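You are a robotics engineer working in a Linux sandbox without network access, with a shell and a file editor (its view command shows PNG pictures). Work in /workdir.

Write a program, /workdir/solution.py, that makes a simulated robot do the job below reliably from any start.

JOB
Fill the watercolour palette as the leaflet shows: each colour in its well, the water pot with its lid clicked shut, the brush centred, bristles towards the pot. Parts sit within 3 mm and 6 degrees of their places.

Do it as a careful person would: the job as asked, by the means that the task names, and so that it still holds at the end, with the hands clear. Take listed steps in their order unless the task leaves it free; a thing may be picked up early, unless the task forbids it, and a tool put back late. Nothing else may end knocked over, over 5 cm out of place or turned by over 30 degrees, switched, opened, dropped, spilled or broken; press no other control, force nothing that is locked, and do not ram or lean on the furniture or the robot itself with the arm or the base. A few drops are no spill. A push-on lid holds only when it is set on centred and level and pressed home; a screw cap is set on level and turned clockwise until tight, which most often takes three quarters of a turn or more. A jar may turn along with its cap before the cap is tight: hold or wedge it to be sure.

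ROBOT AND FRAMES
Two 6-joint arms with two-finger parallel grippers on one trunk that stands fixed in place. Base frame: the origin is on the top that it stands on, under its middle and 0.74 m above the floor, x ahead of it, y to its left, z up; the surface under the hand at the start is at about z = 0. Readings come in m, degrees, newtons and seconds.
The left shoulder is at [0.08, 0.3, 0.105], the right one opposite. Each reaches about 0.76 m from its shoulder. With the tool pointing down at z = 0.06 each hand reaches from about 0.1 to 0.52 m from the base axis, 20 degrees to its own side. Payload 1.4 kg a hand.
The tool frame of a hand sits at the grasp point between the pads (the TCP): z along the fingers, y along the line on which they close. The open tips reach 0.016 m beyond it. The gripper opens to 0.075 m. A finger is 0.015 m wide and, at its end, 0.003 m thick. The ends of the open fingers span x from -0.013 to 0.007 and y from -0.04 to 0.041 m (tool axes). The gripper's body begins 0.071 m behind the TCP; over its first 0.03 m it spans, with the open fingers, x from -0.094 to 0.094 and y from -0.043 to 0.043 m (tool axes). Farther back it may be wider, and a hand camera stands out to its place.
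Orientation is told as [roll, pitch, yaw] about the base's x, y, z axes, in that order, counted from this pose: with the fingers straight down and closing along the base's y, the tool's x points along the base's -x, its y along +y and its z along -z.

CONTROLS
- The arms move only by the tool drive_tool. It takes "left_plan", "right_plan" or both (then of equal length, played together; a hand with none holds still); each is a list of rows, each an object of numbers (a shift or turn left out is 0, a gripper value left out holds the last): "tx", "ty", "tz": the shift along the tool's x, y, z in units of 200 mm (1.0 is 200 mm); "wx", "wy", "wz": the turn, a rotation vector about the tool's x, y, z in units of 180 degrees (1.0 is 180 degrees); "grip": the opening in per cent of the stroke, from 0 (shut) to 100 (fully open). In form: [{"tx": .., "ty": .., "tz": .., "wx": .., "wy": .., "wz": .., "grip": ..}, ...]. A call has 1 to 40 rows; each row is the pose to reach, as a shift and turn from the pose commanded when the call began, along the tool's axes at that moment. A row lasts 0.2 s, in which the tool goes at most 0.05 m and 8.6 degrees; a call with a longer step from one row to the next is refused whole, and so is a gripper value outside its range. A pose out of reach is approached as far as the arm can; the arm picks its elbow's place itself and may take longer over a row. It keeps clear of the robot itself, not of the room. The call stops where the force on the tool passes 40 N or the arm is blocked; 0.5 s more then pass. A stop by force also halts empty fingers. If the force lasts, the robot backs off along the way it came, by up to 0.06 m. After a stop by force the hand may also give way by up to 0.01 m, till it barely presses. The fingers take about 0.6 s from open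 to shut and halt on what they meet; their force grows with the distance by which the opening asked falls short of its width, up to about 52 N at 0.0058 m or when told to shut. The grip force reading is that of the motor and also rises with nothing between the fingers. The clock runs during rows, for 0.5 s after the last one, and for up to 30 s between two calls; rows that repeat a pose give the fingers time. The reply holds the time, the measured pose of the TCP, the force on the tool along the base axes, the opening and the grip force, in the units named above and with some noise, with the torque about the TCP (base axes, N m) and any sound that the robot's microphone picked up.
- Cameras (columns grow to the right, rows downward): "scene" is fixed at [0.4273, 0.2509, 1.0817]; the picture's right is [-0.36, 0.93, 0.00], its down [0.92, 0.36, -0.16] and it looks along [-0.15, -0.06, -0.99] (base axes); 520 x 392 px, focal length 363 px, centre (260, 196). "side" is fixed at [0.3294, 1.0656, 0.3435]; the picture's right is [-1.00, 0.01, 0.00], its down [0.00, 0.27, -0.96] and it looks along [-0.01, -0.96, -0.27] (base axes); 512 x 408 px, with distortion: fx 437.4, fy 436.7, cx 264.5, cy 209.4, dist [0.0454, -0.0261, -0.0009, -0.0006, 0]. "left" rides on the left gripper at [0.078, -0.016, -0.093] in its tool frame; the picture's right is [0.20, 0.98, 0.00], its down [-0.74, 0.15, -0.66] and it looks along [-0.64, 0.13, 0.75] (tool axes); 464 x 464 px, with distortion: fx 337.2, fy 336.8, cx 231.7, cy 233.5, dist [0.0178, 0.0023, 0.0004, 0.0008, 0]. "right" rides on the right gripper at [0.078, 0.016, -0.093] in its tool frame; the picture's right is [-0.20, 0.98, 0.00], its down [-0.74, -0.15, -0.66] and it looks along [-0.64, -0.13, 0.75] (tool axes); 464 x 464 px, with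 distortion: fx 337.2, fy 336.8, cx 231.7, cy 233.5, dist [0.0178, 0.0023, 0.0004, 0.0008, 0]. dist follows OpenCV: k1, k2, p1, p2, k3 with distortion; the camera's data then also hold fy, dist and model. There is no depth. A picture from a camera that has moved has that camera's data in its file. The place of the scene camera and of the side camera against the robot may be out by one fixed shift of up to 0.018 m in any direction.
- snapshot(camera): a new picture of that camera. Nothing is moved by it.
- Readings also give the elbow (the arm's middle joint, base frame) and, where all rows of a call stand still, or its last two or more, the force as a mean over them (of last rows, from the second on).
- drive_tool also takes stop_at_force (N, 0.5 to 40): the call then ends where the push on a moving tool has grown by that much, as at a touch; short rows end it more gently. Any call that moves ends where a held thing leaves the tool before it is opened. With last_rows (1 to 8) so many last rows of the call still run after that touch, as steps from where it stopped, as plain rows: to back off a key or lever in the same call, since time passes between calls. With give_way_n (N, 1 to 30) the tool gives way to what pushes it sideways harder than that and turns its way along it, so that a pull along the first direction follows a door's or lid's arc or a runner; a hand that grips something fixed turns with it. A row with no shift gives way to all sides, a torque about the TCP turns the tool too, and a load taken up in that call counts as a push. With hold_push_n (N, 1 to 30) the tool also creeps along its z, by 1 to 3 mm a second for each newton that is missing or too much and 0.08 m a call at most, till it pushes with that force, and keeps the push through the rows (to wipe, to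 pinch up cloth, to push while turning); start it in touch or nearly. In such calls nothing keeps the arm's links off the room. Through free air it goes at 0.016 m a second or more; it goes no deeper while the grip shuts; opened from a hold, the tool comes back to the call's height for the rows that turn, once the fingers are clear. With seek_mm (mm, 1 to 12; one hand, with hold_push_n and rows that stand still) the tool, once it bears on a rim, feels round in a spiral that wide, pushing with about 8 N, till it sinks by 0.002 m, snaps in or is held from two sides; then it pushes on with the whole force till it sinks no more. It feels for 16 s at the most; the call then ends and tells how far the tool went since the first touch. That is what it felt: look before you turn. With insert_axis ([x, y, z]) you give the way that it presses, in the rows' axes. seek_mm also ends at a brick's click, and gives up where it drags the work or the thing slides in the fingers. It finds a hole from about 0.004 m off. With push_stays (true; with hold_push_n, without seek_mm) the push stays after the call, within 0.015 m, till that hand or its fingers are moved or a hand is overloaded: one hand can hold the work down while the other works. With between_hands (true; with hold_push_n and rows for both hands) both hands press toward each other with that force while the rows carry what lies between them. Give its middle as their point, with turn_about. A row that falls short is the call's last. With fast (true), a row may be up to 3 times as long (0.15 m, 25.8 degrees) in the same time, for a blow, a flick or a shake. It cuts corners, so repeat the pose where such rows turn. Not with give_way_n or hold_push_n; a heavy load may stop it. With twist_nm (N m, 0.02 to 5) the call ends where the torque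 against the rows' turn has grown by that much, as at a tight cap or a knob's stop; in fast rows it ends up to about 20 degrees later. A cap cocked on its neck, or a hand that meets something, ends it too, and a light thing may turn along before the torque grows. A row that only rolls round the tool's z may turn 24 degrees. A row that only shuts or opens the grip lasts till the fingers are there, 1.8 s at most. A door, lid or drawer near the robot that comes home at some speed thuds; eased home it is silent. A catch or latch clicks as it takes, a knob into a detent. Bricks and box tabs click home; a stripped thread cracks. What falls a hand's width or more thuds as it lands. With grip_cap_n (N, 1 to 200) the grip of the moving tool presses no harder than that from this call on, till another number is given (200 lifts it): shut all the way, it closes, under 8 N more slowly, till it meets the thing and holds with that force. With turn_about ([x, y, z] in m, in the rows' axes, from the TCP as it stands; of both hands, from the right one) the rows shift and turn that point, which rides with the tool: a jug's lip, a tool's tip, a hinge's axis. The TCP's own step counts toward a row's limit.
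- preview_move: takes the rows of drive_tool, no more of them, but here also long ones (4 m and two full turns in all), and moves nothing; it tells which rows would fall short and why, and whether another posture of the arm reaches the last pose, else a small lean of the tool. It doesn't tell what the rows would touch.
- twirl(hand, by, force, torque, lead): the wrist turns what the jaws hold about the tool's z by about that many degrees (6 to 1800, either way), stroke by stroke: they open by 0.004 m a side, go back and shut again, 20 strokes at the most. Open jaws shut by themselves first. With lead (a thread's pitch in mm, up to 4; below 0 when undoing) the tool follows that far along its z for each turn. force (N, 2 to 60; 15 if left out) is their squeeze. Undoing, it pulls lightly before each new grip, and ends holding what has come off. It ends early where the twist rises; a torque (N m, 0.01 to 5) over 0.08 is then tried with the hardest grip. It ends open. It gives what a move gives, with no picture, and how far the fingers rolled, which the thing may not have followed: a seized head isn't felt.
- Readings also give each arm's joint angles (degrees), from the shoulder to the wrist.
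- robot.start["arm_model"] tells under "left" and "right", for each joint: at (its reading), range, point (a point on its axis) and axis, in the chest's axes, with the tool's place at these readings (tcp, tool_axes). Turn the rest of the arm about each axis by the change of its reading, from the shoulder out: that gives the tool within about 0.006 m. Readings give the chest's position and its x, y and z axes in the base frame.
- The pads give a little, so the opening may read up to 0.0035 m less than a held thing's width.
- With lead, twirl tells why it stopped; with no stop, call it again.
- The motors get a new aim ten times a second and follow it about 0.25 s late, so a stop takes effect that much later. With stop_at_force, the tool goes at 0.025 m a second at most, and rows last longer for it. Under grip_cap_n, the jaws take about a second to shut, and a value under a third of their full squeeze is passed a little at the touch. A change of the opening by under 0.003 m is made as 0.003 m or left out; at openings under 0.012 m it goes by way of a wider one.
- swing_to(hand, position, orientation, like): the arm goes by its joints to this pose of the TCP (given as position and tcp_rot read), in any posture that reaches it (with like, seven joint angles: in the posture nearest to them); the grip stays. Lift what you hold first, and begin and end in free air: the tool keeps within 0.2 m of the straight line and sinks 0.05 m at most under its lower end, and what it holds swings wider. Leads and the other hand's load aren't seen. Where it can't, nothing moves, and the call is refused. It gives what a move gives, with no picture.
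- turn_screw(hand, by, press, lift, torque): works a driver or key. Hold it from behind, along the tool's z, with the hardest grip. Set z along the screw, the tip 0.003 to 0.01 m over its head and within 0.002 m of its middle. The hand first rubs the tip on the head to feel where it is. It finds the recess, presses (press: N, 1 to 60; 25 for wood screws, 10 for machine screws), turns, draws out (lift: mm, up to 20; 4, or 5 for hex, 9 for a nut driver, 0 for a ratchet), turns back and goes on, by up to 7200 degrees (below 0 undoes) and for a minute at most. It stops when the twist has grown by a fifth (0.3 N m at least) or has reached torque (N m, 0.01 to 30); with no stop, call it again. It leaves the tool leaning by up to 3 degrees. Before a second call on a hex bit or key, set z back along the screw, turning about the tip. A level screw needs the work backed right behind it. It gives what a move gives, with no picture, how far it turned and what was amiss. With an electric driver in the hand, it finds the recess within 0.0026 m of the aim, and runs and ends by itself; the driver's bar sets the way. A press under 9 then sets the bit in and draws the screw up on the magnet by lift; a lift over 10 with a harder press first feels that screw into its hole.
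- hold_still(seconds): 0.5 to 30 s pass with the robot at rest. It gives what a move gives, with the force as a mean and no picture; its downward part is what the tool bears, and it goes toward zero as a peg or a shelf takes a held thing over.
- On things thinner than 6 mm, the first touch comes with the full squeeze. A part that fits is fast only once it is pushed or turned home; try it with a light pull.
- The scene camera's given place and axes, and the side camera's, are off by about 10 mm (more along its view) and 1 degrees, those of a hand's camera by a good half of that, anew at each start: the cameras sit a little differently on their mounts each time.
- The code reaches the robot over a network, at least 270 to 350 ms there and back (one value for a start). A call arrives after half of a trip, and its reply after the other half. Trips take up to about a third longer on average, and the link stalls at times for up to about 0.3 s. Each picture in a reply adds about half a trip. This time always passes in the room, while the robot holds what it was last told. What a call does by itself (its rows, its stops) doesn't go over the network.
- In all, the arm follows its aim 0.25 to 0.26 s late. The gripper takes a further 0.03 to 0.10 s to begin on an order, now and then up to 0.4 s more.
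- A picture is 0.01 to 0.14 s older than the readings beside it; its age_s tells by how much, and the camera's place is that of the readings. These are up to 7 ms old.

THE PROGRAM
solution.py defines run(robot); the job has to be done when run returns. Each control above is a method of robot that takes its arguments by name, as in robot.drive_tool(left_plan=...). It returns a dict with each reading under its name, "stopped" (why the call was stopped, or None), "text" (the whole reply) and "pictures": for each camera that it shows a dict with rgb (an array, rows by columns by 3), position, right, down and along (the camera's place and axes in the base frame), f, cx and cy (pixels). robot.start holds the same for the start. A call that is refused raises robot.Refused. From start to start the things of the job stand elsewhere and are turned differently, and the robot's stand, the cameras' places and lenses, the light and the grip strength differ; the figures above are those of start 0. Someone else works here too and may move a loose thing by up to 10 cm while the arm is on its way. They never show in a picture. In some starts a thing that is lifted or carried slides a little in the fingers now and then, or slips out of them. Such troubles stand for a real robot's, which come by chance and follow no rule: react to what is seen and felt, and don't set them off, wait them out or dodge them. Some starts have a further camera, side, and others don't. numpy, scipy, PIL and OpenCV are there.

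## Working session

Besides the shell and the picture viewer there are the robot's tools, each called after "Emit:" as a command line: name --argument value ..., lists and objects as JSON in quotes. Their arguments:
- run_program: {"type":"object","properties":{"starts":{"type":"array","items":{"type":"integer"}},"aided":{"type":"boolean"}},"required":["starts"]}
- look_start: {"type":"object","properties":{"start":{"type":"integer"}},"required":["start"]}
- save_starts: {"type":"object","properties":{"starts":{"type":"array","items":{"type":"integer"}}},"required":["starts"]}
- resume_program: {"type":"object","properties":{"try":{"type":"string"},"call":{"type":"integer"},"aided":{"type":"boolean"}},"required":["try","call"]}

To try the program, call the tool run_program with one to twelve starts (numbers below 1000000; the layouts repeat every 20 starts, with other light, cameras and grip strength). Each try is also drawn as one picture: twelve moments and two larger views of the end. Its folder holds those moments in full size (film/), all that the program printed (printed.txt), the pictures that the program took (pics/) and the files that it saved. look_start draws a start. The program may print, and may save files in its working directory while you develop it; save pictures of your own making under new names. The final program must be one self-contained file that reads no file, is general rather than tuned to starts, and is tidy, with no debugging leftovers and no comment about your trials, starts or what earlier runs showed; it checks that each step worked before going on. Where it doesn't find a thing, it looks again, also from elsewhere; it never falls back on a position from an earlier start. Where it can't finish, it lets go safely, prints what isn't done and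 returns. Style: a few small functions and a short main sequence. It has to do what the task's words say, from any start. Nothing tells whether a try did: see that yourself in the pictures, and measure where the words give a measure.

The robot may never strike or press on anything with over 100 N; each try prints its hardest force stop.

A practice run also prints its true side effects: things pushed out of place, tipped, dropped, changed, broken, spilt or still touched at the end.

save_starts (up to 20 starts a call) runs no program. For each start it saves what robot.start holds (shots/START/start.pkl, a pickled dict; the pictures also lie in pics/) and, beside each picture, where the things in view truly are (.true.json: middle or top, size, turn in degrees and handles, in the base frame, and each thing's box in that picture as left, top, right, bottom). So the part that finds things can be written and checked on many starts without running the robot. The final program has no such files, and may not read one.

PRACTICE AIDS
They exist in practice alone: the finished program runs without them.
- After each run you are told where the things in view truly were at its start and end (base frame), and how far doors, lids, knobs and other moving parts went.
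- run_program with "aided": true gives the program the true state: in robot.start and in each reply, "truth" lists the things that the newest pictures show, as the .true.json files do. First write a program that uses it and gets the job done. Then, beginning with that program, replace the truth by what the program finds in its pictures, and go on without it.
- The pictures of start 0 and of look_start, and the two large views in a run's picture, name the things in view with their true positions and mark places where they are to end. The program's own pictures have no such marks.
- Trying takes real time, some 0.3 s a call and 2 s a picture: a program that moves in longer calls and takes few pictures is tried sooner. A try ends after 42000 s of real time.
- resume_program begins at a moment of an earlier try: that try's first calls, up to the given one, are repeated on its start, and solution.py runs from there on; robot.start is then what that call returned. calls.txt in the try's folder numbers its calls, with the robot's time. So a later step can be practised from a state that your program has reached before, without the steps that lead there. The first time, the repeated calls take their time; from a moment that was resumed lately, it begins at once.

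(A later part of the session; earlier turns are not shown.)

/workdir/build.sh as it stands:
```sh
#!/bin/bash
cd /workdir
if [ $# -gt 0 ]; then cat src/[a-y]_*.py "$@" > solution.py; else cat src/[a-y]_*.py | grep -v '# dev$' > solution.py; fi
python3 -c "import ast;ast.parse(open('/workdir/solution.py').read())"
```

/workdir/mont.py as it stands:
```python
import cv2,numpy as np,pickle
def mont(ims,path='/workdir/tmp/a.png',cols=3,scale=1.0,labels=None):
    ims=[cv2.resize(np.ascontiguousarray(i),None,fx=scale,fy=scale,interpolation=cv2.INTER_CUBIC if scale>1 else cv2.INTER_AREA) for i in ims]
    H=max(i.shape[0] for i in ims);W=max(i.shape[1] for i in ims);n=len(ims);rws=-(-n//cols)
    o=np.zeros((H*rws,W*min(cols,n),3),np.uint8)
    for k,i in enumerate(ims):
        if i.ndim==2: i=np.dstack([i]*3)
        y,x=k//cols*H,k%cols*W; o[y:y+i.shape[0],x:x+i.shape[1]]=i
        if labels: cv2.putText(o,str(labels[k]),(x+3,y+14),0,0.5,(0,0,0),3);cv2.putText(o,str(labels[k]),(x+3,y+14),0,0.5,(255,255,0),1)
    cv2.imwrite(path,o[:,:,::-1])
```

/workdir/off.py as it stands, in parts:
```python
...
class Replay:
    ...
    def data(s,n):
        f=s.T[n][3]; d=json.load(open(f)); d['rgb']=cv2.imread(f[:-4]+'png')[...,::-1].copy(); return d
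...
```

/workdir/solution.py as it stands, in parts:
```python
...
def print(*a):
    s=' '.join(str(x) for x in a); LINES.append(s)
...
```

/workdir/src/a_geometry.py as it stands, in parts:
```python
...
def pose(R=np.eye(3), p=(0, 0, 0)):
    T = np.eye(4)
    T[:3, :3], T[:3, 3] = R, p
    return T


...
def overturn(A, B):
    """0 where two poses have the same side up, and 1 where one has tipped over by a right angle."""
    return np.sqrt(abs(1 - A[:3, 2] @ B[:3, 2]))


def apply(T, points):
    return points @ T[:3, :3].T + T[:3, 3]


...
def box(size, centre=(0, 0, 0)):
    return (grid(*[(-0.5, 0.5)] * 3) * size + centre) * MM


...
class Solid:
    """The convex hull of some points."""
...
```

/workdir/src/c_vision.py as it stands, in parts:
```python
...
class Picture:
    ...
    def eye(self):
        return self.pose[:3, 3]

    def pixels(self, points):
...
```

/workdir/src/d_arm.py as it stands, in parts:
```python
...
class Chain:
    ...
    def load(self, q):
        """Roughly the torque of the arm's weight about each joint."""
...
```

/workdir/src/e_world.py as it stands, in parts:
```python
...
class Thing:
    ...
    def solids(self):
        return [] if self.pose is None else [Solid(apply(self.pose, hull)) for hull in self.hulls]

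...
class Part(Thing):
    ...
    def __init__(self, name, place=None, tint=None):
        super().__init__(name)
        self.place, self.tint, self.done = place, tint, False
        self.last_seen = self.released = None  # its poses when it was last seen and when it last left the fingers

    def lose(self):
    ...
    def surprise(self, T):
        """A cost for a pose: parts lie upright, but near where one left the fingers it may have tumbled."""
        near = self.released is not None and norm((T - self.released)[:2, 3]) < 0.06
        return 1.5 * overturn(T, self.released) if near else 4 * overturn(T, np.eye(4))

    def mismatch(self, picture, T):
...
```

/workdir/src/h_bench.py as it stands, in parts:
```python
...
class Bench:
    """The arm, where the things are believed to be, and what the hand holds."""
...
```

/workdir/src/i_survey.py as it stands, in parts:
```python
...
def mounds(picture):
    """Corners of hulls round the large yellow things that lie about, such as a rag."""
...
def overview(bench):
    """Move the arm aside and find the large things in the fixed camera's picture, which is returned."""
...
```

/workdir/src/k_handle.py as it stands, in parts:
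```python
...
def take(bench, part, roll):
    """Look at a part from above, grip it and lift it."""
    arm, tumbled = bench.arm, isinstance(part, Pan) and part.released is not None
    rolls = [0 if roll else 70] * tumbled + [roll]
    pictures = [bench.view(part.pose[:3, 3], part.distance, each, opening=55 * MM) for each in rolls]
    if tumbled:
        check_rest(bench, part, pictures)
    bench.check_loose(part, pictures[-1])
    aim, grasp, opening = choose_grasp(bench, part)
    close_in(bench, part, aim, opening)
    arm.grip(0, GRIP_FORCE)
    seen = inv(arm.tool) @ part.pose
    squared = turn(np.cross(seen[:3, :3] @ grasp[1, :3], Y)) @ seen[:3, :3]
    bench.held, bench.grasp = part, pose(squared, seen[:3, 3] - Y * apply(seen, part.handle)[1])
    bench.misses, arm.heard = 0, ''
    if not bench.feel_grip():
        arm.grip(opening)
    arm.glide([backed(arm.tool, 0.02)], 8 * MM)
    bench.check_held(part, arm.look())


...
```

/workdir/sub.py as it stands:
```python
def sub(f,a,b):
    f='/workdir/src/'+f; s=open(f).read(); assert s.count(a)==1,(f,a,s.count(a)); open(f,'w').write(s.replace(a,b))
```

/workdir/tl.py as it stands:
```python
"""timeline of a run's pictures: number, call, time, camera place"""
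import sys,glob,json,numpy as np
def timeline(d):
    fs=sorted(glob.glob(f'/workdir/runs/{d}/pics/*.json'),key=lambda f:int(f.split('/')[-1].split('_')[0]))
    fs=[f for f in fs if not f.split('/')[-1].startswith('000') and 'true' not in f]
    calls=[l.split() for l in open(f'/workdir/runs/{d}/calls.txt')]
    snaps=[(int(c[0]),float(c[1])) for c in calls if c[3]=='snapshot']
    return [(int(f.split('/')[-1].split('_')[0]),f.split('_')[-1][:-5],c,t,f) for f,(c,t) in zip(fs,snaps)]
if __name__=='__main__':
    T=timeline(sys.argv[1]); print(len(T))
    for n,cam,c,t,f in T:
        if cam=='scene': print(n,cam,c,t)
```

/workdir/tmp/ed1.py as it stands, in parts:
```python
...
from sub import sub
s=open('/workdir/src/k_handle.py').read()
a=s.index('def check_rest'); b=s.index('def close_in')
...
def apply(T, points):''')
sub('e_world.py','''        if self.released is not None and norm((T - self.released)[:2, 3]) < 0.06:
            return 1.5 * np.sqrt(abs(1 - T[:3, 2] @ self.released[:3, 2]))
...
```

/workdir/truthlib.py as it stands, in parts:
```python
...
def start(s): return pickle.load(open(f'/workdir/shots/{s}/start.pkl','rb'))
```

```bash
cd /workdir; python3 - <<'EOF'
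from sub import sub
sub('e_world.py','''        self.place, self.tint, self.done = place, tint, False
''','''        self.place, self.tint, self.done = place, tint, False
        self.sought = []  # the places where the hand went to take it
''')
sub('e_world.py','''        """A cost for a pose: parts lie upright, but near where one left the fingers it may have tumbled."""
        near = self.released is not None and norm((T - self.released)[:2, 3]) < 0.06
        return 1.5 * overturn(T, self.released) if near else 4 * overturn(T, np.eye(4))
''','''        """A cost for lying overturned, less where it left the fingers, and for lying where it was sought in vain."""
        fallen = self.released is not None and norm((T - self.released)[:2, 3]) < 0.06
        in_vain = np.clip(sum(norm(T[:3, 3] - p) < 0.02 for p in self.sought) - 1, 0, 2)
        return 2 * in_vain + (1.5 * overturn(T, self.released) if fallen else 4 * overturn(T, np.eye(4)))
''')
sub('k_handle.py','''    rolls = [0 if roll else 70] * tumbled + [roll]
''','''    rolls = [0 if roll else 70] * tumbled + [roll]
    part.sought.append(part.pose[:3, 3])
''')
EOF
cat > t87.py <<'EOF'
from lib import *
import json
from tl import timeline
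ims=[];lab=[]
dirs=sorted(glob.glob('runs/029_start*'))+sorted(glob.glob('runs/032_start*'))
for d in dirs:
    n=d.split('start')[1]; f=sorted(glob.glob(d+'/pics/*scene.json'))
    if not f: continue
    f=f[min(1,len(f)-1)]; data=json.load(open(f)); data['rgb']=cv2.imread(f[:-4]+'png')[...,::-1].copy()
    class R: start=pickle.load(open('shots/110/start.pkl','rb')); snapshot=staticmethod(lambda camera: dict(pictures=dict(scene=data)))
    b=Bench(R); b.travel=lambda *a,**k: None
    try: sc=overview(b)
    except Trouble: continue
    sc.blockers=b.leaflet.solids()+[Solid(apply(b.palette.pose,box((270,170,40))))]
    im=data['rgb'].copy()
    for m in mounds(sc): cv2.polylines(im,[sc.pixels(m[:len(m)//2]).round().astype(np.int32)],True,(255,0,0),1)
    ims.append(im[...,::-1].copy()); lab.append(n)
mont(ims,cols=4,labels=lab,scale=0.8)
EOF
python3 t87.py
```

```text
(no output)
```

View /workdir/tmp/a.png

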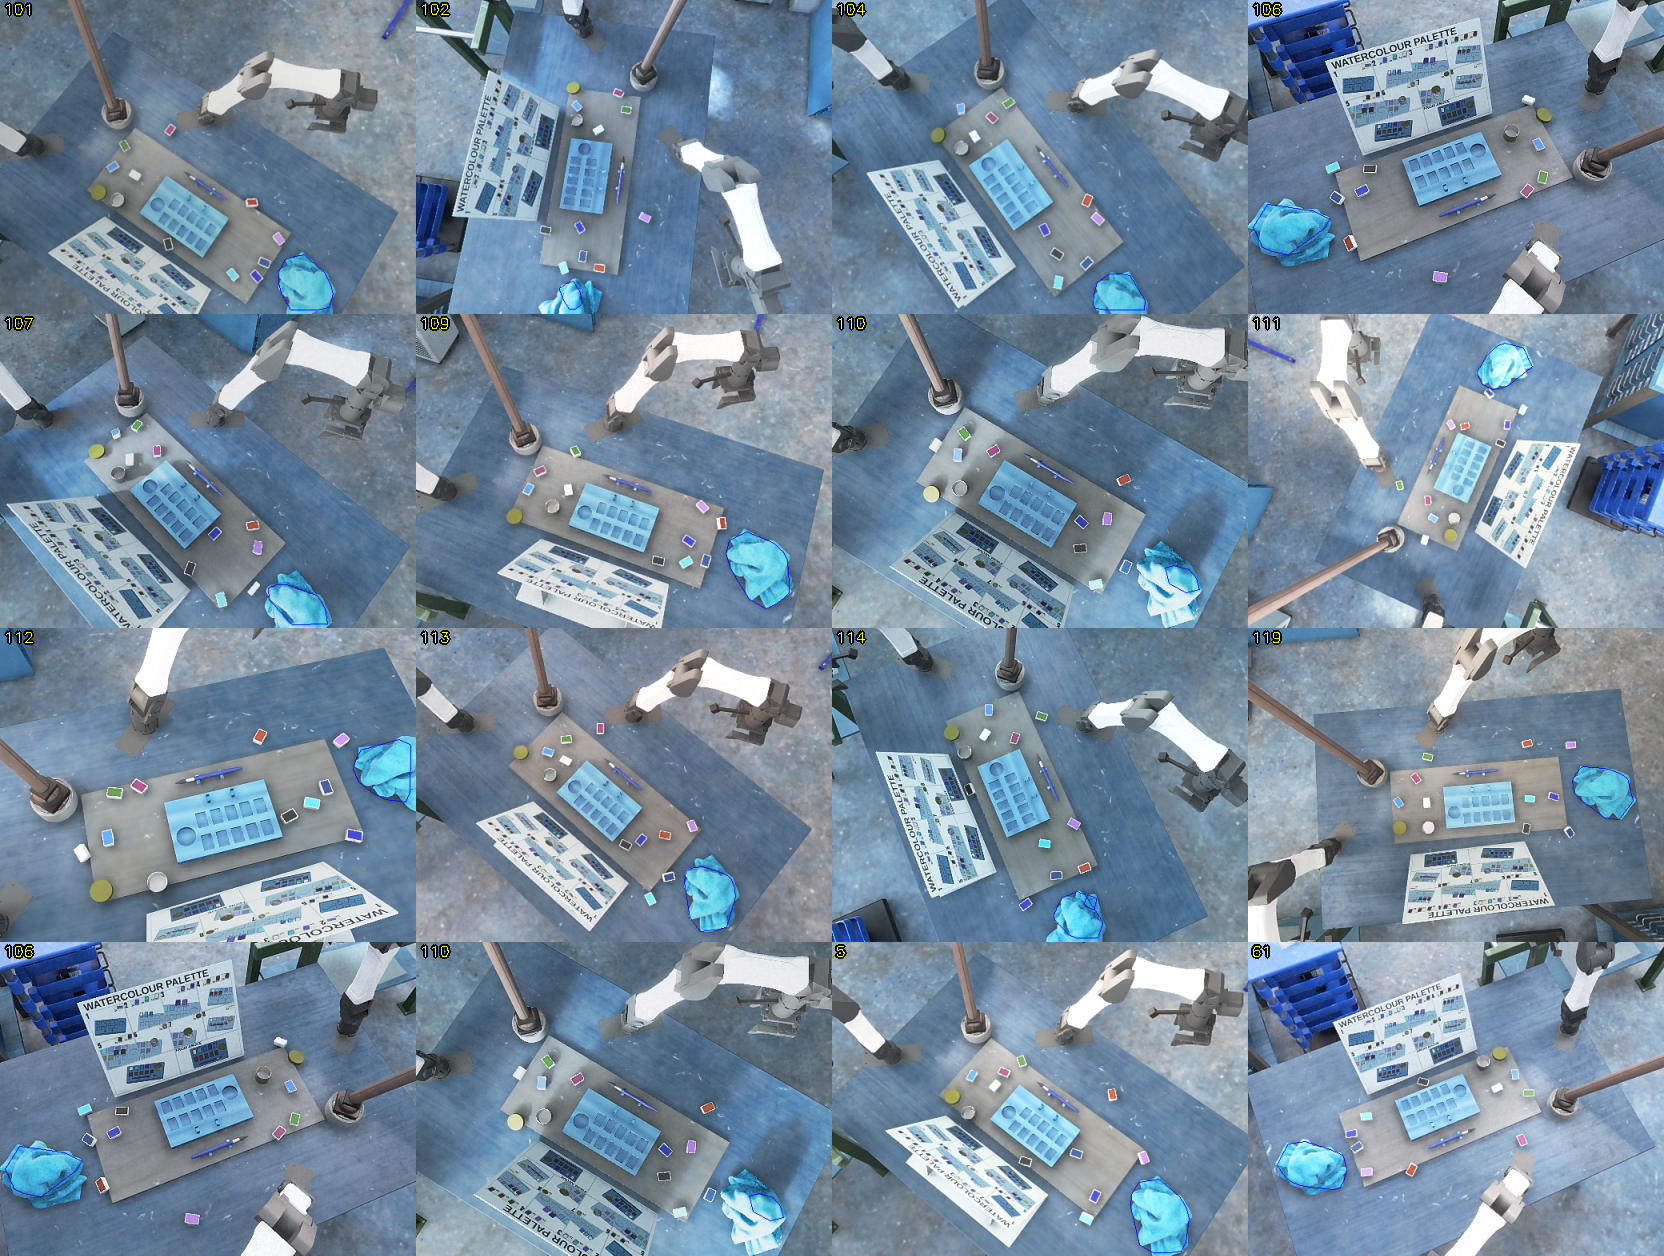

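```bash
cd /workdir; ./build.sh; awk 'length>120{print FILENAME": "FNR": "length}' solution.py; python3 -m pyflakes solution.py 2>&1 | head; python3 - <<'EOF'
import ast,re,collections
s=open('/workdir/solution.py').read(); t=ast.parse(s)
names=[n.name for n in ast.walk(t) if isinstance(n,(ast.FunctionDef,ast.ClassDef))]
for n in t.body:
    if isinstance(n,ast.Assign):
        names+=[x.id for tg in n.targets for x in ast.walk(tg) if isinstance(x,ast.Name)]
names+=re.findall(r'self\.(\w+)',s)
print([n for n in set(names) if len(re.findall(r'\b'+n+r'\b',s))<2]); print(len(s.split('\n')),'lines'); print(re.findall(r'.*print\(.*',s)); print([w for w in ('handled','find_at','# dev') if w in s])
EOF
ls runs | sed 's/.*start//' | sort -n | uniq | tr '\n' ' '; ls shots | sort -n | tr '\n' ' '; cp solution.py old/final_033.py; rm -rf old/src_033; cp -r src old/src_033
```

```text
python3.13: No module named pyflakes
['run']
1707 lines
["        print(f'{step.__name__}: {trouble}')", '    print(f\'Not done: {", ".join(missing)}\' if missing else \'The palette is filled.\')']
[]
0 1 2 3 4 5 6 7 8 11 12 13 14 17 18 19 21 24 25 27 28 29 30 31 32 35 36 38 60 61 62 63 64 65 66 67 68 69 70 71 72 73 74 75 76 77 78 79 80 81 82 83 84 85 86 87 88 89 90 91 92 93 94 95 96 97 98 99 100 101 102 103 104 105 106 107 109 110 111 112 113 114 117 119 0 1 2 3 4 5 6 7 8 9 10 11 12 13 14 15 16 17 18 19 20 21 22 23 24 25 26 27 28 29 30 31 32 33 34 35 36 37 38 39 40 41 42 43 44 45 46 47 48 49 50 51 52 53 54 55 56 57 58 59 110 
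```

Emit:
run_program --starts '[120,123,125,108,115,116,137,118,130,132,121,126]' --aided false

```text
start 120: the program ran to its end; ended at 1049 s after 481 calls; force stops 0; side effects: none; picture: runs/033_start120/film.png
truly, at the start (base frame, m): beech palette middle [0.375, 0.163, 0.028], turned -135.0 degrees; white watercolour pan middle [0.192, 0.006, 0.016], turned 26.0 degrees; yellow watercolour pan middle [0.689, 0.328, 0.011], turned 3.0 degrees; orange watercolour pan middle [0.182, -0.119, 0.012], turned 88.0 degrees; red watercolour pan middle [0.655, 0.264, 0.013], turned -114.0 degrees; pink watercolour pan middle [0.482, 0.372, 0.016], turned -8.0 degrees; purple watercolour pan middle [0.127, 0.113, 0.016], turned -97.0 degrees; blue watercolour pan middle [0.296, 0.445, 0.007], turned 171.0 degrees; green watercolour pan middle [0.1, 0.019, 0.016], turned 74.0 degrees; brown watercolour pan middle [0.594, 0.346, 0.016], turned -143.0 degrees; black watercolour pan middle [0.492, 0.111, 0.015], turned 41.0 degrees; steel water pot middle [0.266, -0.01, 0.027], turned 131.0 degrees; wash brush middle [0.288, 0.247, 0.022], turned -135.0 degrees; teal pot lid middle [0.23, -0.161, 0.011], turned 155.0 degrees; watercolour board middle [0.361, 0.177, 0.009], turned -135.0 degrees; watercolour palette leaflet middle [0.548, -0.01, 0.133], turned -135.0 degrees
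truly, at the end (base frame, m): beech palette middle [0.374, 0.162, 0.028], turned -135.0 degrees; white watercolour pan middle [0.475, 0.198, 0.03], turned 45.0 degrees; yellow watercolour pan middle [0.449, 0.174, 0.03], turned 45.0 degrees; orange watercolour pan middle [0.424, 0.148, 0.03], turned -135.0 degrees; red watercolour pan middle [0.398, 0.123, 0.03], turned 45.0 degrees; pink watercolour pan middle [0.372, 0.097, 0.03], turned -135.0 degrees; purple watercolour pan middle [0.435, 0.238, 0.03], turned 45.0 degrees; blue watercolour pan middle [0.41, 0.213, 0.03], turned 45.0 degrees; green watercolour pan middle [0.384, 0.188, 0.03], turned 45.0 degrees; brown watercolour pan middle [0.359, 0.163, 0.03], turned -135.0 degrees; black watercolour pan middle [0.333, 0.136, 0.03], turned 45.0 degrees; steel water pot middle [0.324, 0.084, 0.037], turned 132.0 degrees; wash brush middle [0.333, 0.2, 0.04], turned -135.0 degrees; teal pot lid middle [0.324, 0.084, 0.052], turned -130.0 degrees
attempt: the red pan did not go in
attempt: the black pan is not between the fingers
The palette is filled.

start 123: the program ran to its end; ended at 1120 s after 463 calls; force stops 0; side effects: none; picture: runs/033_start123/film.png
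truly, at the start (base frame, m): beech palette middle [0.375, 0.163, 0.028], turned -135.0 degrees; white watercolour pan middle [0.242, 0.041, 0.016], turned -78.0 degrees; yellow watercolour pan middle [0.568, 0.299, 0.016], turned -132.0 degrees; orange watercolour pan middle [0.223, -0.157, 0.011], turned -90.0 degrees; red watercolour pan middle [0.625, 0.39, 0.012], turned 103.0 degrees; pink watercolour pan middle [0.487, 0.354, 0.016], turned -173.0 degrees; purple watercolour pan middle [0.11, 0.049, 0.016], turned -86.0 degrees; blue watercolour pan middle [0.556, 0.454, 0.012], turned -155.0 degrees; green watercolour pan middle [0.117, 0.164, 0.007], turned -53.0 degrees; brown watercolour pan middle [0.617, 0.313, 0.016], turned -105.0 degrees; black watercolour pan middle [0.501, 0.129, 0.016], turned 96.0 degrees; steel water pot middle [0.286, -0.018, 0.027], turned -135.0 degrees; wash brush middle [0.288, 0.247, 0.022], turned -135.0 degrees; teal pot lid middle [0.152, -0.083, 0.012], turned 153.0 degrees; watercolour palette leaflet middle [0.548, -0.01, 0.133], turned -135.0 degrees
truly, at the end (base frame, m): beech palette middle [0.374, 0.162, 0.028], turned -135.0 degrees; white watercolour pan middle [0.474, 0.199, 0.03], turned -135.0 degrees; yellow watercolour pan middle [0.449, 0.173, 0.03], turned -135.0 degrees; orange watercolour pan middle [0.424, 0.149, 0.03], turned 45.0 degrees; red watercolour pan middle [0.398, 0.122, 0.03], turned 45.0 degrees; pink watercolour pan middle [0.372, 0.097, 0.03], turned -135.0 degrees; purple watercolour pan middle [0.435, 0.239, 0.03], turned -135.0 degrees; blue watercolour pan middle [0.409, 0.213, 0.03], turned -135.0 degrees; green watercolour pan middle [0.385, 0.188, 0.03], turned 45.0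 degrees; brown watercolour pan middle [0.359, 0.162, 0.03], turned -136.0 degrees; black watercolour pan middle [0.333, 0.136, 0.03], turned 45.0 degrees; steel water pot middle [0.323, 0.083, 0.037], turned -120.0 degrees; wash brush middle [0.333, 0.2, 0.04], turned -135.0 degrees; teal pot lid middle [0.323, 0.083, 0.052], turned 154.0 degrees
attempt: the orange pan is not between the fingers
attempt: the orange pan did not go in
The palette is filled.

start 125: the program ran to its end; ended at 3466 s after 1734 calls; force stops 0; side effects: none; picture: runs/033_start125/film.png
truly, at the start (base frame, m): beech palette middle [0.375, 0.163, 0.028], turned -135.0 degrees; white watercolour pan middle [0.223, 0.046, 0.016], turned -135.0 degrees; yellow watercolour pan middle [0.678, 0.283, 0.011], turned -33.0 degrees; orange watercolour pan middle [0.178, -0.028, 0.016], turned -122.0 degrees; red watercolour pan middle [0.618, 0.318, 0.016], turned 57.0 degrees; pink watercolour pan middle [0.518, 0.488, 0.013], turned 107.0 degrees; purple watercolour pan middle [0.179, 0.08, 0.016], turned 148.0 degrees; blue watercolour pan middle [0.298, 0.428, 0.007], turned -89.0 degrees; green watercolour pan middle [0.146, 0.143, 0.016], turned -76.0 degrees; brown watercolour pan middle [0.482, 0.281, 0.016], turned 154.0 degrees; black watercolour pan middle [0.487, 0.12, 0.016], turned 157.0 degrees; steel water pot middle [0.314, -0.045, 0.027], turned 44.0 degrees; wash brush middle [0.288, 0.247, 0.022], turned -135.0 degrees; teal pot lid middle [0.244, -0.097, 0.015], turned 156.0 degrees; watercolour board middle [0.361, 0.177, 0.009], turned -135.0 degrees; watercolour palette leaflet middle [0.518, -0.04, 0.133], turned -134.0 degrees
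truly, at the end (base frame, m): beech palette middle [0.379, 0.157, 0.028], turned -137.0 degrees; white watercolour pan middle [0.48, 0.191, 0.03], turned -137.0 degrees; yellow watercolour pan middle [0.454, 0.166, 0.03], turned 43.0 degrees; orange watercolour pan middle [0.428, 0.142, 0.03], turned -137.0 degrees; red watercolour pan middle [0.402, 0.117, 0.03], turned 43.0 degrees; pink watercolour pan middle [0.375, 0.092, 0.03], turned 43.0 degrees; purple watercolour pan middle [0.442, 0.232, 0.03], turned -137.0 degrees; blue watercolour pan middle [0.415, 0.207, 0.03], turned -137.0 degrees; green watercolour pan middle [0.389, 0.182, 0.03], turned 43.0 degrees; brown watercolour pan middle [0.363, 0.158, 0.03], turned 43.0 degrees; black watercolour pan middle [0.337, 0.133, 0.03], turned -136.0 degrees; steel water pot middle [0.326, 0.08, 0.037], turned -33.0 degrees; wash brush middle [0.369, 0.225, 0.04], turned 43.0 degrees; teal pot lid middle [0.326, 0.08, 0.052], turned -116.0 degrees
attempt: the arm did not get where it was sent
attempt: the brush does not sit in its place
attempt: the brush is not where it was
attempt: the brush is not between the fingers
attempt: the brush is not between the fingers
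attempt: the brush is not between the fingers
attempt: the brush is not between the fingers
attempt: the brush is not between the fingers
attempt: the brush is not between the fingers
attempt: the brush is not between the fingers
attempt: the brush is not between the fingers
attempt: the brush is not between the fingers
attempt: the brush is not between the fingers
attempt: the brush is not between the fingers
attempt: the brush is not between the fingers
attempt: the brush is not between the fingers
attempt: the brush is not between the fingers
attempt: the brush is not between the fingers
attempt: the brush is not between the fingers
attempt: the brush is not between the fingers
attempt: the brush is not between the fingers
attempt: the brush is not between the fingers
attempt: the brush is not between the fingers
attempt: the brush is not between the fingers
attempt: the brush is not between the fingers
attempt: the brush is not between the fingers
attempt: the brush is not between the fingers
attempt: the brush is not between the fingers
attempt: the brush is not between the fingers
attempt: the brush is not between the fingers
attempt: the brush is not between the fingers
attempt: the brush is not between the fingers
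attempt: the brush is not between the fingers
attempt: the brush is not between the fingers
attempt: the brush is not between the fingers
attempt: the brush is not between the fingers
attempt: the brush is not between the fingers
Not done: brush

start 108: the program ran to its end; ended at 1091 s after 465 calls; force stops 0; side effects: none; picture: runs/033_start108/film.png
truly, at the start (base frame, m): beech palette middle [0.375, 0.163, 0.028], turned -135.0 degrees; white watercolour pan middle [0.233, 0.021, 0.016], turned 13.0 degrees; yellow watercolour pan middle [0.57, 0.308, 0.016], turned 106.0 degrees; orange watercolour pan middle [0.185, -0.03, 0.016], turned -133.0 degrees; red watercolour pan middle [0.625, 0.39, 0.012], turned 114.0 degrees; pink watercolour pan middle [0.297, 0.435, 0.007], turned 80.0 degrees; purple watercolour pan middle [0.104, 0.167, 0.007], turned 116.0 degrees; blue watercolour pan middle [0.508, 0.496, 0.013], turned 99.0 degrees; green watercolour pan middle [0.133, 0.119, 0.016], turned 145.0 degrees; brown watercolour pan middle [0.692, 0.326, 0.007], turned 29.0 degrees; black watercolour pan middle [0.524, 0.272, 0.016], turned 37.0 degrees; steel water pot middle [0.286, -0.018, 0.027], turned -135.0 degrees; wash brush middle [0.288, 0.247, 0.022], turned -135.0 degrees; teal pot lid middle [0.217, -0.09, 0.015], turned -36.0 degrees; watercolour palette leaflet middle [0.522, -0.047, 0.133], turned -130.0 degrees
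truly, at the end (base frame, m): beech palette middle [0.374, 0.162, 0.028], turned -135.0 degrees; white watercolour pan middle [0.475, 0.199, 0.03], turned 45.0 degrees; yellow watercolour pan middle [0.449, 0.173, 0.03], turned 45.0 degrees; orange watercolour pan middle [0.424, 0.148, 0.03], turned -136.0 degrees; red watercolour pan middle [0.398, 0.123, 0.03], turned 45.0 degrees; pink watercolour pan middle [0.373, 0.097, 0.03], turned 45.0 degrees; purple watercolour pan middle [0.435, 0.239, 0.03], turned -134.0 degrees; blue watercolour pan middle [0.41, 0.213, 0.03], turned 45.0 degrees; green watercolour pan middle [0.384, 0.188, 0.03], turned -135.0 degrees; brown watercolour pan middle [0.359, 0.162, 0.03], turned 45.0 degrees; black watercolour pan middle [0.333, 0.136, 0.03], turned 45.0 degrees; steel water pot middle [0.324, 0.084, 0.037], turned -178.0 degrees; wash brush middle [0.335, 0.201, 0.04], turned -135.0 degrees; teal pot lid middle [0.324, 0.084, 0.052], turned -6.0 degrees
attempt: the white pan did not go in
attempt: the white pan did not go in
attempt: the water pot does not sit in its place
The palette is filled.

start 115: the program ran to its end; ended at 1118 s after 466 calls; force stops 0; side effects: none; picture: runs/033_start115/film.png
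truly, at the start (base frame, m): beech palette middle [0.383, 0.179, 0.028], turned -125.0 degrees; white watercolour pan middle [0.245, 0.072, 0.016], turned 37.0 degrees; yellow watercolour pan middle [0.64, 0.308, 0.016], turned -20.0 degrees; orange watercolour pan middle [0.169, -0.025, 0.016], turned -43.0 degrees; red watercolour pan middle [0.605, 0.404, 0.011], turned 45.0 degrees; pink watercolour pan middle [0.481, 0.385, 0.016], turned -168.0 degrees; purple watercolour pan middle [0.123, 0.166, 0.007], turned 40.0 degrees; blue watercolour pan middle [0.556, 0.464, 0.007], turned -121.0 degrees; green watercolour pan middle [0.109, 0.073, 0.016], turned -135.0 degrees; brown watercolour pan middle [0.55, 0.326, 0.016], turned -9.0 degrees; black watercolour pan middle [0.552, 0.254, 0.016], turned -135.0 degrees; steel water pot middle [0.286, -0.068, 0.027], turned -17.0 degrees; wash brush middle [0.289, 0.249, 0.022], turned -135.0 degrees; teal pot lid middle [0.238, -0.145, 0.011], turned -157.0 degrees; watercolour palette leaflet middle [0.55, -0.015, 0.133], turned -135.0 degrees
truly, at the end (base frame, m): beech palette middle [0.383, 0.179, 0.028], turned -125.0 degrees; white watercolour pan middle [0.475, 0.233, 0.03], turned 55.0 degrees; yellow watercolour pan middle [0.455, 0.203, 0.03], turned -125.0 degrees; orange watercolour pan middle [0.434, 0.174, 0.03], turned 55.0 degrees; red watercolour pan middle [0.414, 0.145, 0.03], turned -125.0 degrees; pink watercolour pan middle [0.393, 0.115, 0.03], turned 55.0 degrees; purple watercolour pan middle [0.43, 0.265, 0.03], turned 55.0 degrees; blue watercolour pan middle [0.408, 0.236, 0.03], turned -125.0 degrees; green watercolour pan middle [0.389, 0.206, 0.03], turned -125.0 degrees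; brown watercolour pan middle [0.368, 0.176, 0.03], turned 55.0 degrees; black watercolour pan middle [0.347, 0.147, 0.03], turned -125.0 degrees; steel water pot middle [0.346, 0.092, 0.037], turned 53.0 degrees; wash brush middle [0.335, 0.209, 0.04], turned -125.0 degrees; teal pot lid middle [0.346, 0.092, 0.052], turned -72.0 degrees
attempt: the yellow pan did not go in
attempt: the lid did not go in
The palette is filled.

start 116: the program ran to its end; ended at 878 s after 383 calls; force stops 0; side effects: none; picture: runs/033_start116/film.png
truly, at the start (base frame, m): beech palette middle [0.391, 0.162, 0.028], turned -135.0 degrees; white watercolour pan middle [0.219, 0.02, 0.016], turned 67.0 degrees; yellow watercolour pan middle [0.613, 0.278, 0.016], turned -62.0 degrees; orange watercolour pan middle [0.185, -0.06, 0.016], turned -163.0 degrees; red watercolour pan middle [0.51, 0.311, 0.016], turned -135.0 degrees; pink watercolour pan middle [0.44, 0.338, 0.016], turned -165.0 degrees; purple watercolour pan middle [0.171, 0.142, 0.016], turned 71.0 degrees; blue watercolour pan middle [0.475, 0.379, 0.016], turned -19.0 degrees; green watercolour pan middle [0.141, 0.055, 0.016], turned -21.0 degrees; brown watercolour pan middle [0.584, 0.402, 0.016], turned -79.0 degrees; black watercolour pan middle [0.546, 0.233, 0.016], turned -47.0 degrees; steel water pot middle [0.301, -0.046, 0.027], turned -136.0 degrees; wash brush middle [0.304, 0.246, 0.022], turned -135.0 degrees; teal pot lid middle [0.257, -0.105, 0.015], turned 80.0 degrees; watercolour board middle [0.376, 0.176, 0.009], turned -135.0 degrees; watercolour palette leaflet middle [0.554, -0.008, 0.133], turned -133.0 degrees
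truly, at the end (base frame, m): beech palette middle [0.39, 0.162, 0.028], turned -135.0 degrees; white watercolour pan middle [0.49, 0.199, 0.03], turned 46.0 degrees; yellow watercolour pan middle [0.466, 0.173, 0.03], turned -135.0 degrees; orange watercolour pan middle [0.44, 0.148, 0.03], turned -135.0 degrees; red watercolour pan middle [0.415, 0.122, 0.03], turned -135.0 degrees; pink watercolour pan middle [0.389, 0.096, 0.03], turned -134.0 degrees; purple watercolour pan middle [0.451, 0.238, 0.03], turned 46.0 degrees; blue watercolour pan middle [0.425, 0.213, 0.03], turned -134.0 degrees; green watercolour pan middle [0.4, 0.187, 0.03], turned 46.0 degrees; brown watercolour pan middle [0.375, 0.161, 0.03], turned -135.0 degrees; black watercolour pan middle [0.349, 0.135, 0.03], turned -135.0 degrees; steel water pot middle [0.34, 0.082, 0.037], turned -118.0 degrees; wash brush middle [0.349, 0.199, 0.04], turned -135.0 degrees; teal pot lid middle [0.34, 0.082, 0.052], turned 68.0 degrees
attempt: the green pan did not go in
The palette is filled.

start 137: the program ran to its end; ended at 1248 s after 738 calls; force stops 0; side effects: none; picture: runs/033_start137/film.png
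truly, at the start (base frame, m): beech palette middle [0.32, 0.194, 0.028], turned 38.0 degrees; white watercolour pan middle [0.19, -0.124, 0.011], turned -72.0 degrees; yellow watercolour pan middle [0.514, 0.366, 0.016], turned -177.0 degrees; orange watercolour pan middle [0.182, 0.066, 0.016], turned -148.0 degrees; red watercolour pan middle [0.619, 0.301, 0.013], turned -131.0 degrees; pink watercolour pan middle [0.373, 0.446, 0.016], turned 29.0 degrees; purple watercolour pan middle [0.075, 0.171, 0.012], turned -146.0 degrees; blue watercolour pan middle [0.233, 0.494, 0.007], turned -121.0 degrees; green watercolour pan middle [0.125, 0.183, 0.016], turned 49.0 degrees; brown watercolour pan middle [0.552, 0.412, 0.016], turned -107.0 degrees; black watercolour pan middle [0.354, 0.053, 0.016], turned 85.0 degrees; steel water pot middle [0.253, -0.003, 0.027], turned -153.0 degrees; wash brush middle [0.253, 0.282, 0.022], turned -135.0 degrees; teal pot lid middle [0.152, -0.07, 0.015], turned 46.0 degrees; watercolour board middle [0.325, 0.212, 0.009], turned -135.0 degrees; watercolour palette leaflet middle [0.516, 0.018, 0.133], turned -134.0 degrees
truly, at the end (base frame, m): beech palette middle [0.32, 0.194, 0.028], turned 38.0 degrees; white watercolour pan middle [0.216, 0.17, 0.03], turned 39.0 degrees; yellow watercolour pan middle [0.245, 0.192, 0.03], turned -142.0 degrees; orange watercolour pan middle [0.273, 0.214, 0.03], turned -142.0 degrees; red watercolour pan middle [0.301, 0.236, 0.03], turned -142.0 degrees; pink watercolour pan middle [0.33, 0.259, 0.03], turned 38.0 degrees; purple watercolour pan middle [0.251, 0.126, 0.03], turned 38.0 degrees; blue watercolour pan middle [0.279, 0.149, 0.03], turned -141.0 degrees; green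 watercolour pan middle [0.307, 0.171, 0.03], turned 39.0 degrees; brown watercolour pan middle [0.336, 0.192, 0.03], turned -142.0 degrees; black watercolour pan middle [0.364, 0.214, 0.03], turned 38.0 degrees; steel water pot middle [0.38, 0.266, 0.037], turned -131.0 degrees; wash brush middle [0.355, 0.151, 0.04], turned 38.0 degrees; teal pot lid middle [0.38, 0.266, 0.052], turned 94.0 degrees
attempt: the purple pan did not go in
attempt: the purple pan did not go in
The palette is filled.

start 118: the program ran to its end; ended at 1039 s after 440 calls; force stops 0; side effects: none; picture: runs/033_start118/film.png
truly, at the start (base frame, m): beech palette middle [0.375, 0.163, 0.028], turned -135.0 degrees; white watercolour pan middle [0.204, 0.025, 0.016], turned -52.0 degrees; yellow watercolour pan middle [0.534, 0.371, 0.016], turned 50.0 degrees; orange watercolour pan middle [0.128, -0.056, 0.013], turned -35.0 degrees; red watercolour pan middle [0.508, 0.325, 0.016], turned 145.0 degrees; pink watercolour pan middle [0.308, 0.489, 0.007], turned -172.0 degrees; purple watercolour pan middle [0.117, 0.069, 0.016], turned -138.0 degrees; blue watercolour pan middle [0.475, 0.438, 0.016], turned 137.0 degrees; green watercolour pan middle [0.103, 0.135, 0.007], turned -38.0 degrees; brown watercolour pan middle [0.617, 0.36, 0.016], turned -136.0 degrees; black watercolour pan middle [0.592, 0.226, 0.016], turned 174.0 degrees; steel water pot middle [0.289, 0.005, 0.027], turned 102.0 degrees; wash brush middle [0.288, 0.247, 0.022], turned -135.0 degrees; teal pot lid middle [0.198, -0.12, 0.014], turned 54.0 degrees; watercolour board middle [0.361, 0.177, 0.009], turned -135.0 degrees; watercolour palette leaflet middle [0.548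, -0.01, 0.133], turned -135.0 degrees
truly, at the end (base frame, m): beech palette middle [0.374, 0.162, 0.028], turned -135.0 degrees; white watercolour pan middle [0.474, 0.199, 0.03], turned 45.0 degrees; yellow watercolour pan middle [0.449, 0.173, 0.03], turned 45.0 degrees; orange watercolour pan middle [0.424, 0.148, 0.03], turned 45.0 degrees; red watercolour pan middle [0.398, 0.122, 0.03], turned 45.0 degrees; pink watercolour pan middle [0.373, 0.097, 0.03], turned 45.0 degrees; purple watercolour pan middle [0.435, 0.239, 0.03], turned -135.0 degrees; blue watercolour pan middle [0.41, 0.213, 0.03], turned 45.0 degrees; green watercolour pan middle [0.385, 0.188, 0.03], turned 45.0 degrees; brown watercolour pan middle [0.359, 0.163, 0.03], turned -135.0 degrees; black watercolour pan middle [0.333, 0.138, 0.03], turned -136.0 degrees; steel water pot middle [0.323, 0.083, 0.037], turned 84.0 degrees; wash brush middle [0.333, 0.201, 0.04], turned -135.0 degrees; teal pot lid middle [0.323, 0.083, 0.052], turned 127.0 degrees
attempt: the orange pan did not go in
attempt: the orange pan did not go in
attempt: stopped in row 7 (left hand): the held thing left the tool; the commanded pose is now the measured one
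The palette is filled.

start 130: the program ran to its end; ended at 974 s after 402 calls; force stops 0; side effects: none; picture: runs/033_start130/film.png
truly, at the start (base frame, m): beech palette middle [0.375, 0.163, 0.028], turned -135.0 degrees; white watercolour pan middle [0.136, -0.065, 0.012], turned -135.0 degrees; yellow watercolour pan middle [0.648, 0.298, 0.016], turned 178.0 degrees; orange watercolour pan middle [0.184, -0.006, 0.016], turned -105.0 degrees; red watercolour pan middle [0.466, 0.303, 0.016], turned 122.0 degrees; pink watercolour pan middle [0.476, 0.38, 0.016], turned 70.0 degrees; purple watercolour pan middle [0.198, 0.1, 0.016], turned -162.0 degrees; blue watercolour pan middle [0.376, 0.462, 0.007], turned 11.0 degrees; green watercolour pan middle [0.124, 0.027, 0.016], turned 114.0 degrees; brown watercolour pan middle [0.624, 0.398, 0.007], turned 50.0 degrees; black watercolour pan middle [0.539, 0.28, 0.016], turned -8.0 degrees; steel water pot middle [0.286, -0.018, 0.027], turned -135.0 degrees; wash brush middle [0.288, 0.247, 0.022], turned -135.0 degrees; teal pot lid middle [0.278, -0.105, 0.013], turned 72.0 degrees; watercolour palette leaflet middle [0.56, 0.021, 0.133], turned -135.0 degrees
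truly, at the end (base frame, m): beech palette middle [0.375, 0.164, 0.028], turned -135.0 degrees; white watercolour pan middle [0.475, 0.2, 0.03], turned 45.0 degrees; yellow watercolour pan middle [0.451, 0.175, 0.03], turned -135.0 degrees; orange watercolour pan middle [0.425, 0.149, 0.03], turned -135.0 degrees; red watercolour pan middle [0.399, 0.123, 0.03], turned 45.0 degrees; pink watercolour pan middle [0.374, 0.098, 0.03], turned 45.0 degrees; purple watercolour pan middle [0.436, 0.24, 0.03], turned -135.0 degrees; blue watercolour pan middle [0.41, 0.214, 0.03], turned -135.0 degrees; green watercolour pan middle [0.386, 0.189, 0.03], turned -135.0 degrees; brown watercolour pan middle [0.36, 0.164, 0.03], turned 45.0 degrees; black watercolour pan middle [0.334, 0.138, 0.03], turned -135.0 degrees; steel water pot middle [0.324, 0.085, 0.037], turned -118.0 degrees; wash brush middle [0.334, 0.202, 0.04], turned -135.0 degrees; teal pot lid middle [0.324, 0.085, 0.052], turned 118.0 degrees
attempt: the white pan did not go in
attempt: the white pan did not go in
The palette is filled.

start 132: the program ran to its end; ended at 925 s after 406 calls; force stops 0; side effects: none; picture: runs/033_start132/film.png
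truly, at the start (base frame, m): beech palette middle [0.375, 0.163, 0.028], turned -135.0 degrees; white watercolour pan middle [0.134, -0.07, 0.012], turned 65.0 degrees; yellow watercolour pan middle [0.54, 0.312, 0.016], turned -73.0 degrees; orange watercolour pan middle [0.166, -0.011, 0.016], turned -135.0 degrees; red watercolour pan middle [0.66, 0.289, 0.016], turned 108.0 degrees; pink watercolour pan middle [0.531, 0.516, 0.007], turned 160.0 degrees; purple watercolour pan middle [0.155, 0.135, 0.016], turned -91.0 degrees; blue watercolour pan middle [0.343, 0.417, 0.007], turned -178.0 degrees; green watercolour pan middle [0.113, 0.091, 0.016], turned -65.0 degrees; brown watercolour pan middle [0.552, 0.368, 0.016], turned -135.0 degrees; black watercolour pan middle [0.507, 0.254, 0.016], turned -30.0 degrees; steel water pot middle [0.327, -0.04, 0.027], turned -131.0 degrees; wash brush middle [0.288, 0.247, 0.022], turned -135.0 degrees; teal pot lid middle [0.225, -0.117, 0.015], turned 163.0 degrees; watercolour board middle [0.361, 0.177, 0.009], turned -135.0 degrees; watercolour palette leaflet middle [0.552, -0.019, 0.133], turned -133.0 degrees
truly, at the end (base frame, m): beech palette middle [0.374, 0.163, 0.028], turned -135.0 degrees; white watercolour pan middle [0.474, 0.199, 0.03], turned 45.0 degrees; yellow watercolour pan middle [0.45, 0.173, 0.03], turned -135.0 degrees; orange watercolour pan middle [0.424, 0.149, 0.03], turned -135.0 degrees; red watercolour pan middle [0.399, 0.123, 0.03], turned 45.0 degrees; pink watercolour pan middle [0.373, 0.097, 0.03], turned 45.0 degrees; purple watercolour pan middle [0.436, 0.239, 0.03], turned 45.0 degrees; blue watercolour pan middle [0.41, 0.214, 0.03], turned 45.0 degrees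; green watercolour pan middle [0.385, 0.188, 0.03], turned 45.0 degrees; brown watercolour pan middle [0.359, 0.162, 0.03], turned -135.0 degrees; black watercolour pan middle [0.334, 0.137, 0.03], turned -135.0 degrees; steel water pot middle [0.324, 0.084, 0.037], turned -68.0 degrees; wash brush middle [0.334, 0.201, 0.04], turned -135.0 degrees; teal pot lid middle [0.324, 0.084, 0.052], turned 149.0 degrees
attempt: the white pan is not between the fingers
The palette is filled.

start 121: the program ran to its end; ended at 772 s after 345 calls; force stops 0; side effects: none; picture: runs/033_start121/film.png
truly, at the start (base frame, m): beech palette middle [0.393, 0.166, 0.028], turned -135.0 degrees; white watercolour pan middle [0.227, 0.028, 0.016], turned 139.0 degrees; yellow watercolour pan middle [0.604, 0.285, 0.016], turned 119.0 degrees; orange watercolour pan middle [0.185, -0.042, 0.016], turned -156.0 degrees; red watercolour pan middle [0.624, 0.357, 0.016], turned -60.0 degrees; pink watercolour pan middle [0.523, 0.454, 0.016], turned 114.0 degrees; purple watercolour pan middle [0.089, 0.169, 0.007], turned 45.0 degrees; blue watercolour pan middle [0.392, 0.393, 0.014], turned -3.0 degrees; green watercolour pan middle [0.119, 0.007, 0.016], turned -69.0 degrees; brown watercolour pan middle [0.587, 0.391, 0.016], turned 147.0 degrees; black watercolour pan middle [0.473, 0.1, 0.016], turned 94.0 degrees; steel water pot middle [0.304, -0.039, 0.027], turned -120.0 degrees; wash brush middle [0.307, 0.251, 0.022], turned -135.0 degrees; teal pot lid middle [0.263, -0.1, 0.015], turned -137.0 degrees; watercolour board middle [0.379, 0.18, 0.009], turned -135.0 degrees; watercolour palette leaflet middle [0.56, -0.009, 0.133], turned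 -134.0 degrees
truly, at the end (base frame, m): beech palette middle [0.392, 0.166, 0.028], turned -135.0 degrees; white watercolour pan middle [0.492, 0.202, 0.03], turned -135.0 degrees; yellow watercolour pan middle [0.467, 0.176, 0.03], turned 45.0 degrees; orange watercolour pan middle [0.441, 0.151, 0.03], turned -135.0 degrees; red watercolour pan middle [0.416, 0.125, 0.03], turned -136.0 degrees; pink watercolour pan middle [0.391, 0.1, 0.03], turned 45.0 degrees; purple watercolour pan middle [0.453, 0.241, 0.03], turned 45.0 degrees; blue watercolour pan middle [0.428, 0.216, 0.03], turned -135.0 degrees; green watercolour pan middle [0.403, 0.191, 0.03], turned 44.0 degrees; brown watercolour pan middle [0.377, 0.166, 0.03], turned -135.0 degrees; black watercolour pan middle [0.352, 0.14, 0.03], turned 45.0 degrees; steel water pot middle [0.341, 0.087, 0.037], turned -104.0 degrees; wash brush middle [0.352, 0.204, 0.04], turned -135.0 degrees; teal pot lid middle [0.341, 0.087, 0.052], turned -63.0 degrees
The palette is filled.

start 126: the program ran to its end; ended at 1196 s after 524 calls; force stops 0; side effects: none; picture: runs/033_start126/film.png
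truly, at the start (base frame, m): beech palette middle [0.375, 0.163, 0.028], turned -135.0 degrees; white watercolour pan middle [0.243, -0.153, 0.012], turned -101.0 degrees; yellow watercolour pan middle [0.696, 0.295, 0.007], turned -41.0 degrees; orange watercolour pan middle [0.166, -0.011, 0.016], turned -135.0 degrees; red watercolour pan middle [0.579, 0.326, 0.016], turned -36.0 degrees; pink watercolour pan middle [0.282, 0.452, 0.007], turned 105.0 degrees; purple watercolour pan middle [0.151, 0.142, 0.016], turned 161.0 degrees; blue watercolour pan middle [0.538, 0.467, 0.012], turned -128.0 degrees; green watercolour pan middle [0.122, 0.086, 0.016], turned 6.0 degrees; brown watercolour pan middle [0.635, 0.37, 0.013], turned -99.0 degrees; black watercolour pan middle [0.59, 0.258, 0.016], turned -66.0 degrees; steel water pot middle [0.254, -0.011, 0.027], turned 151.0 degrees; wash brush middle [0.288, 0.247, 0.022], turned -135.0 degrees; teal pot lid middle [0.181, -0.118, 0.012], turned -108.0 degrees; watercolour palette leaflet middle [0.552, 0.009, 0.133], turned -136.0 degrees
truly, at the end (base frame, m): beech palette middle [0.374, 0.163, 0.028], turned -135.0 degrees; white watercolour pan middle [0.475, 0.2, 0.03], turned -135.0 degrees; yellow watercolour pan middle [0.449, 0.174, 0.03], turned 45.0 degrees; orange watercolour pan middle [0.424, 0.149, 0.03], turned -135.0 degrees; red watercolour pan middle [0.399, 0.123, 0.03], turned -135.0 degrees; pink watercolour pan middle [0.372, 0.098, 0.03], turned 45.0 degrees; purple watercolour pan middle [0.435, 0.239, 0.03], turned -135.0 degrees; blue watercolour pan middle [0.409, 0.214, 0.03], turned -135.0 degrees; green watercolour pan middle [0.384, 0.188, 0.03], turned 45.0 degrees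; brown watercolour pan middle [0.358, 0.163, 0.03], turned -135.0 degrees; black watercolour pan middle [0.334, 0.137, 0.03], turned -135.0 degrees; steel water pot middle [0.323, 0.084, 0.037], turned 168.0 degrees; wash brush middle [0.333, 0.201, 0.04], turned -135.0 degrees; teal pot lid middle [0.323, 0.084, 0.052], turned -33.0 degrees
attempt: things lie otherwise than they seemed
attempt: the yellow pan is not where it was
attempt: the brush does not sit in its place
The palette is filled.
```

```bash
cd /workdir; cmp solution.py old/final_033.py && echo same; cat tl.py; cat fseq.py; head -5 runs/033_start125/calls.txt; grep -n -i "stopped\|short" runs/033_start125/calls.txt | head; ls runs/033_start125/pics | wc -l
```

```text
same
"""timeline of a run's pictures: number, call, time, camera place"""
import sys,glob,json,numpy as np
def timeline(d):
    fs=sorted(glob.glob(f'/workdir/runs/{d}/pics/*.json'),key=lambda f:int(f.split('/')[-1].split('_')[0]))
    fs=[f for f in fs if not f.split('/')[-1].startswith('000') and 'true' not in f]
    calls=[l.split() for l in open(f'/workdir/runs/{d}/calls.txt')]
    snaps=[(int(c[0]),float(c[1])) for c in calls if c[3]=='snapshot']
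    return [(int(f.split('/')[-1].split('_')[0]),f.split('_')[-1][:-5],c,t,f) for f,(c,t) in zip(fs,snaps)]
if __name__=='__main__':
    T=timeline(sys.argv[1]); print(len(T))
    for n,cam,c,t,f in T:
        if cam=='scene': print(n,cam,c,t)
import sys,glob,cv2,numpy as np
from mont import mont
d,a,b=sys.argv[1],int(sys.argv[2]),int(sys.argv[3]); step=int(sys.argv[4]) if len(sys.argv)>4 else 1
fs=[f for f in sorted(glob.glob(f'/workdir/runs/{d}/pics/*_left.png'),key=lambda f:int(f.split('/')[-1].split('_')[0])) if a<=int(f.split('/')[-1].split('_')[0])<=b][::step]
print(len(fs))
mont([cv2.imread(f)[...,::-1] for f in fs],cols=7,labels=[f.split('/')[-1].split('_')[0] for f in fs],scale=.45)
1 1.4 s swing_to
2 2.6 s swing_to
3 3.0 s snapshot
4 7.3 s drive_tool
5 7.6 s snapshot
1296
```

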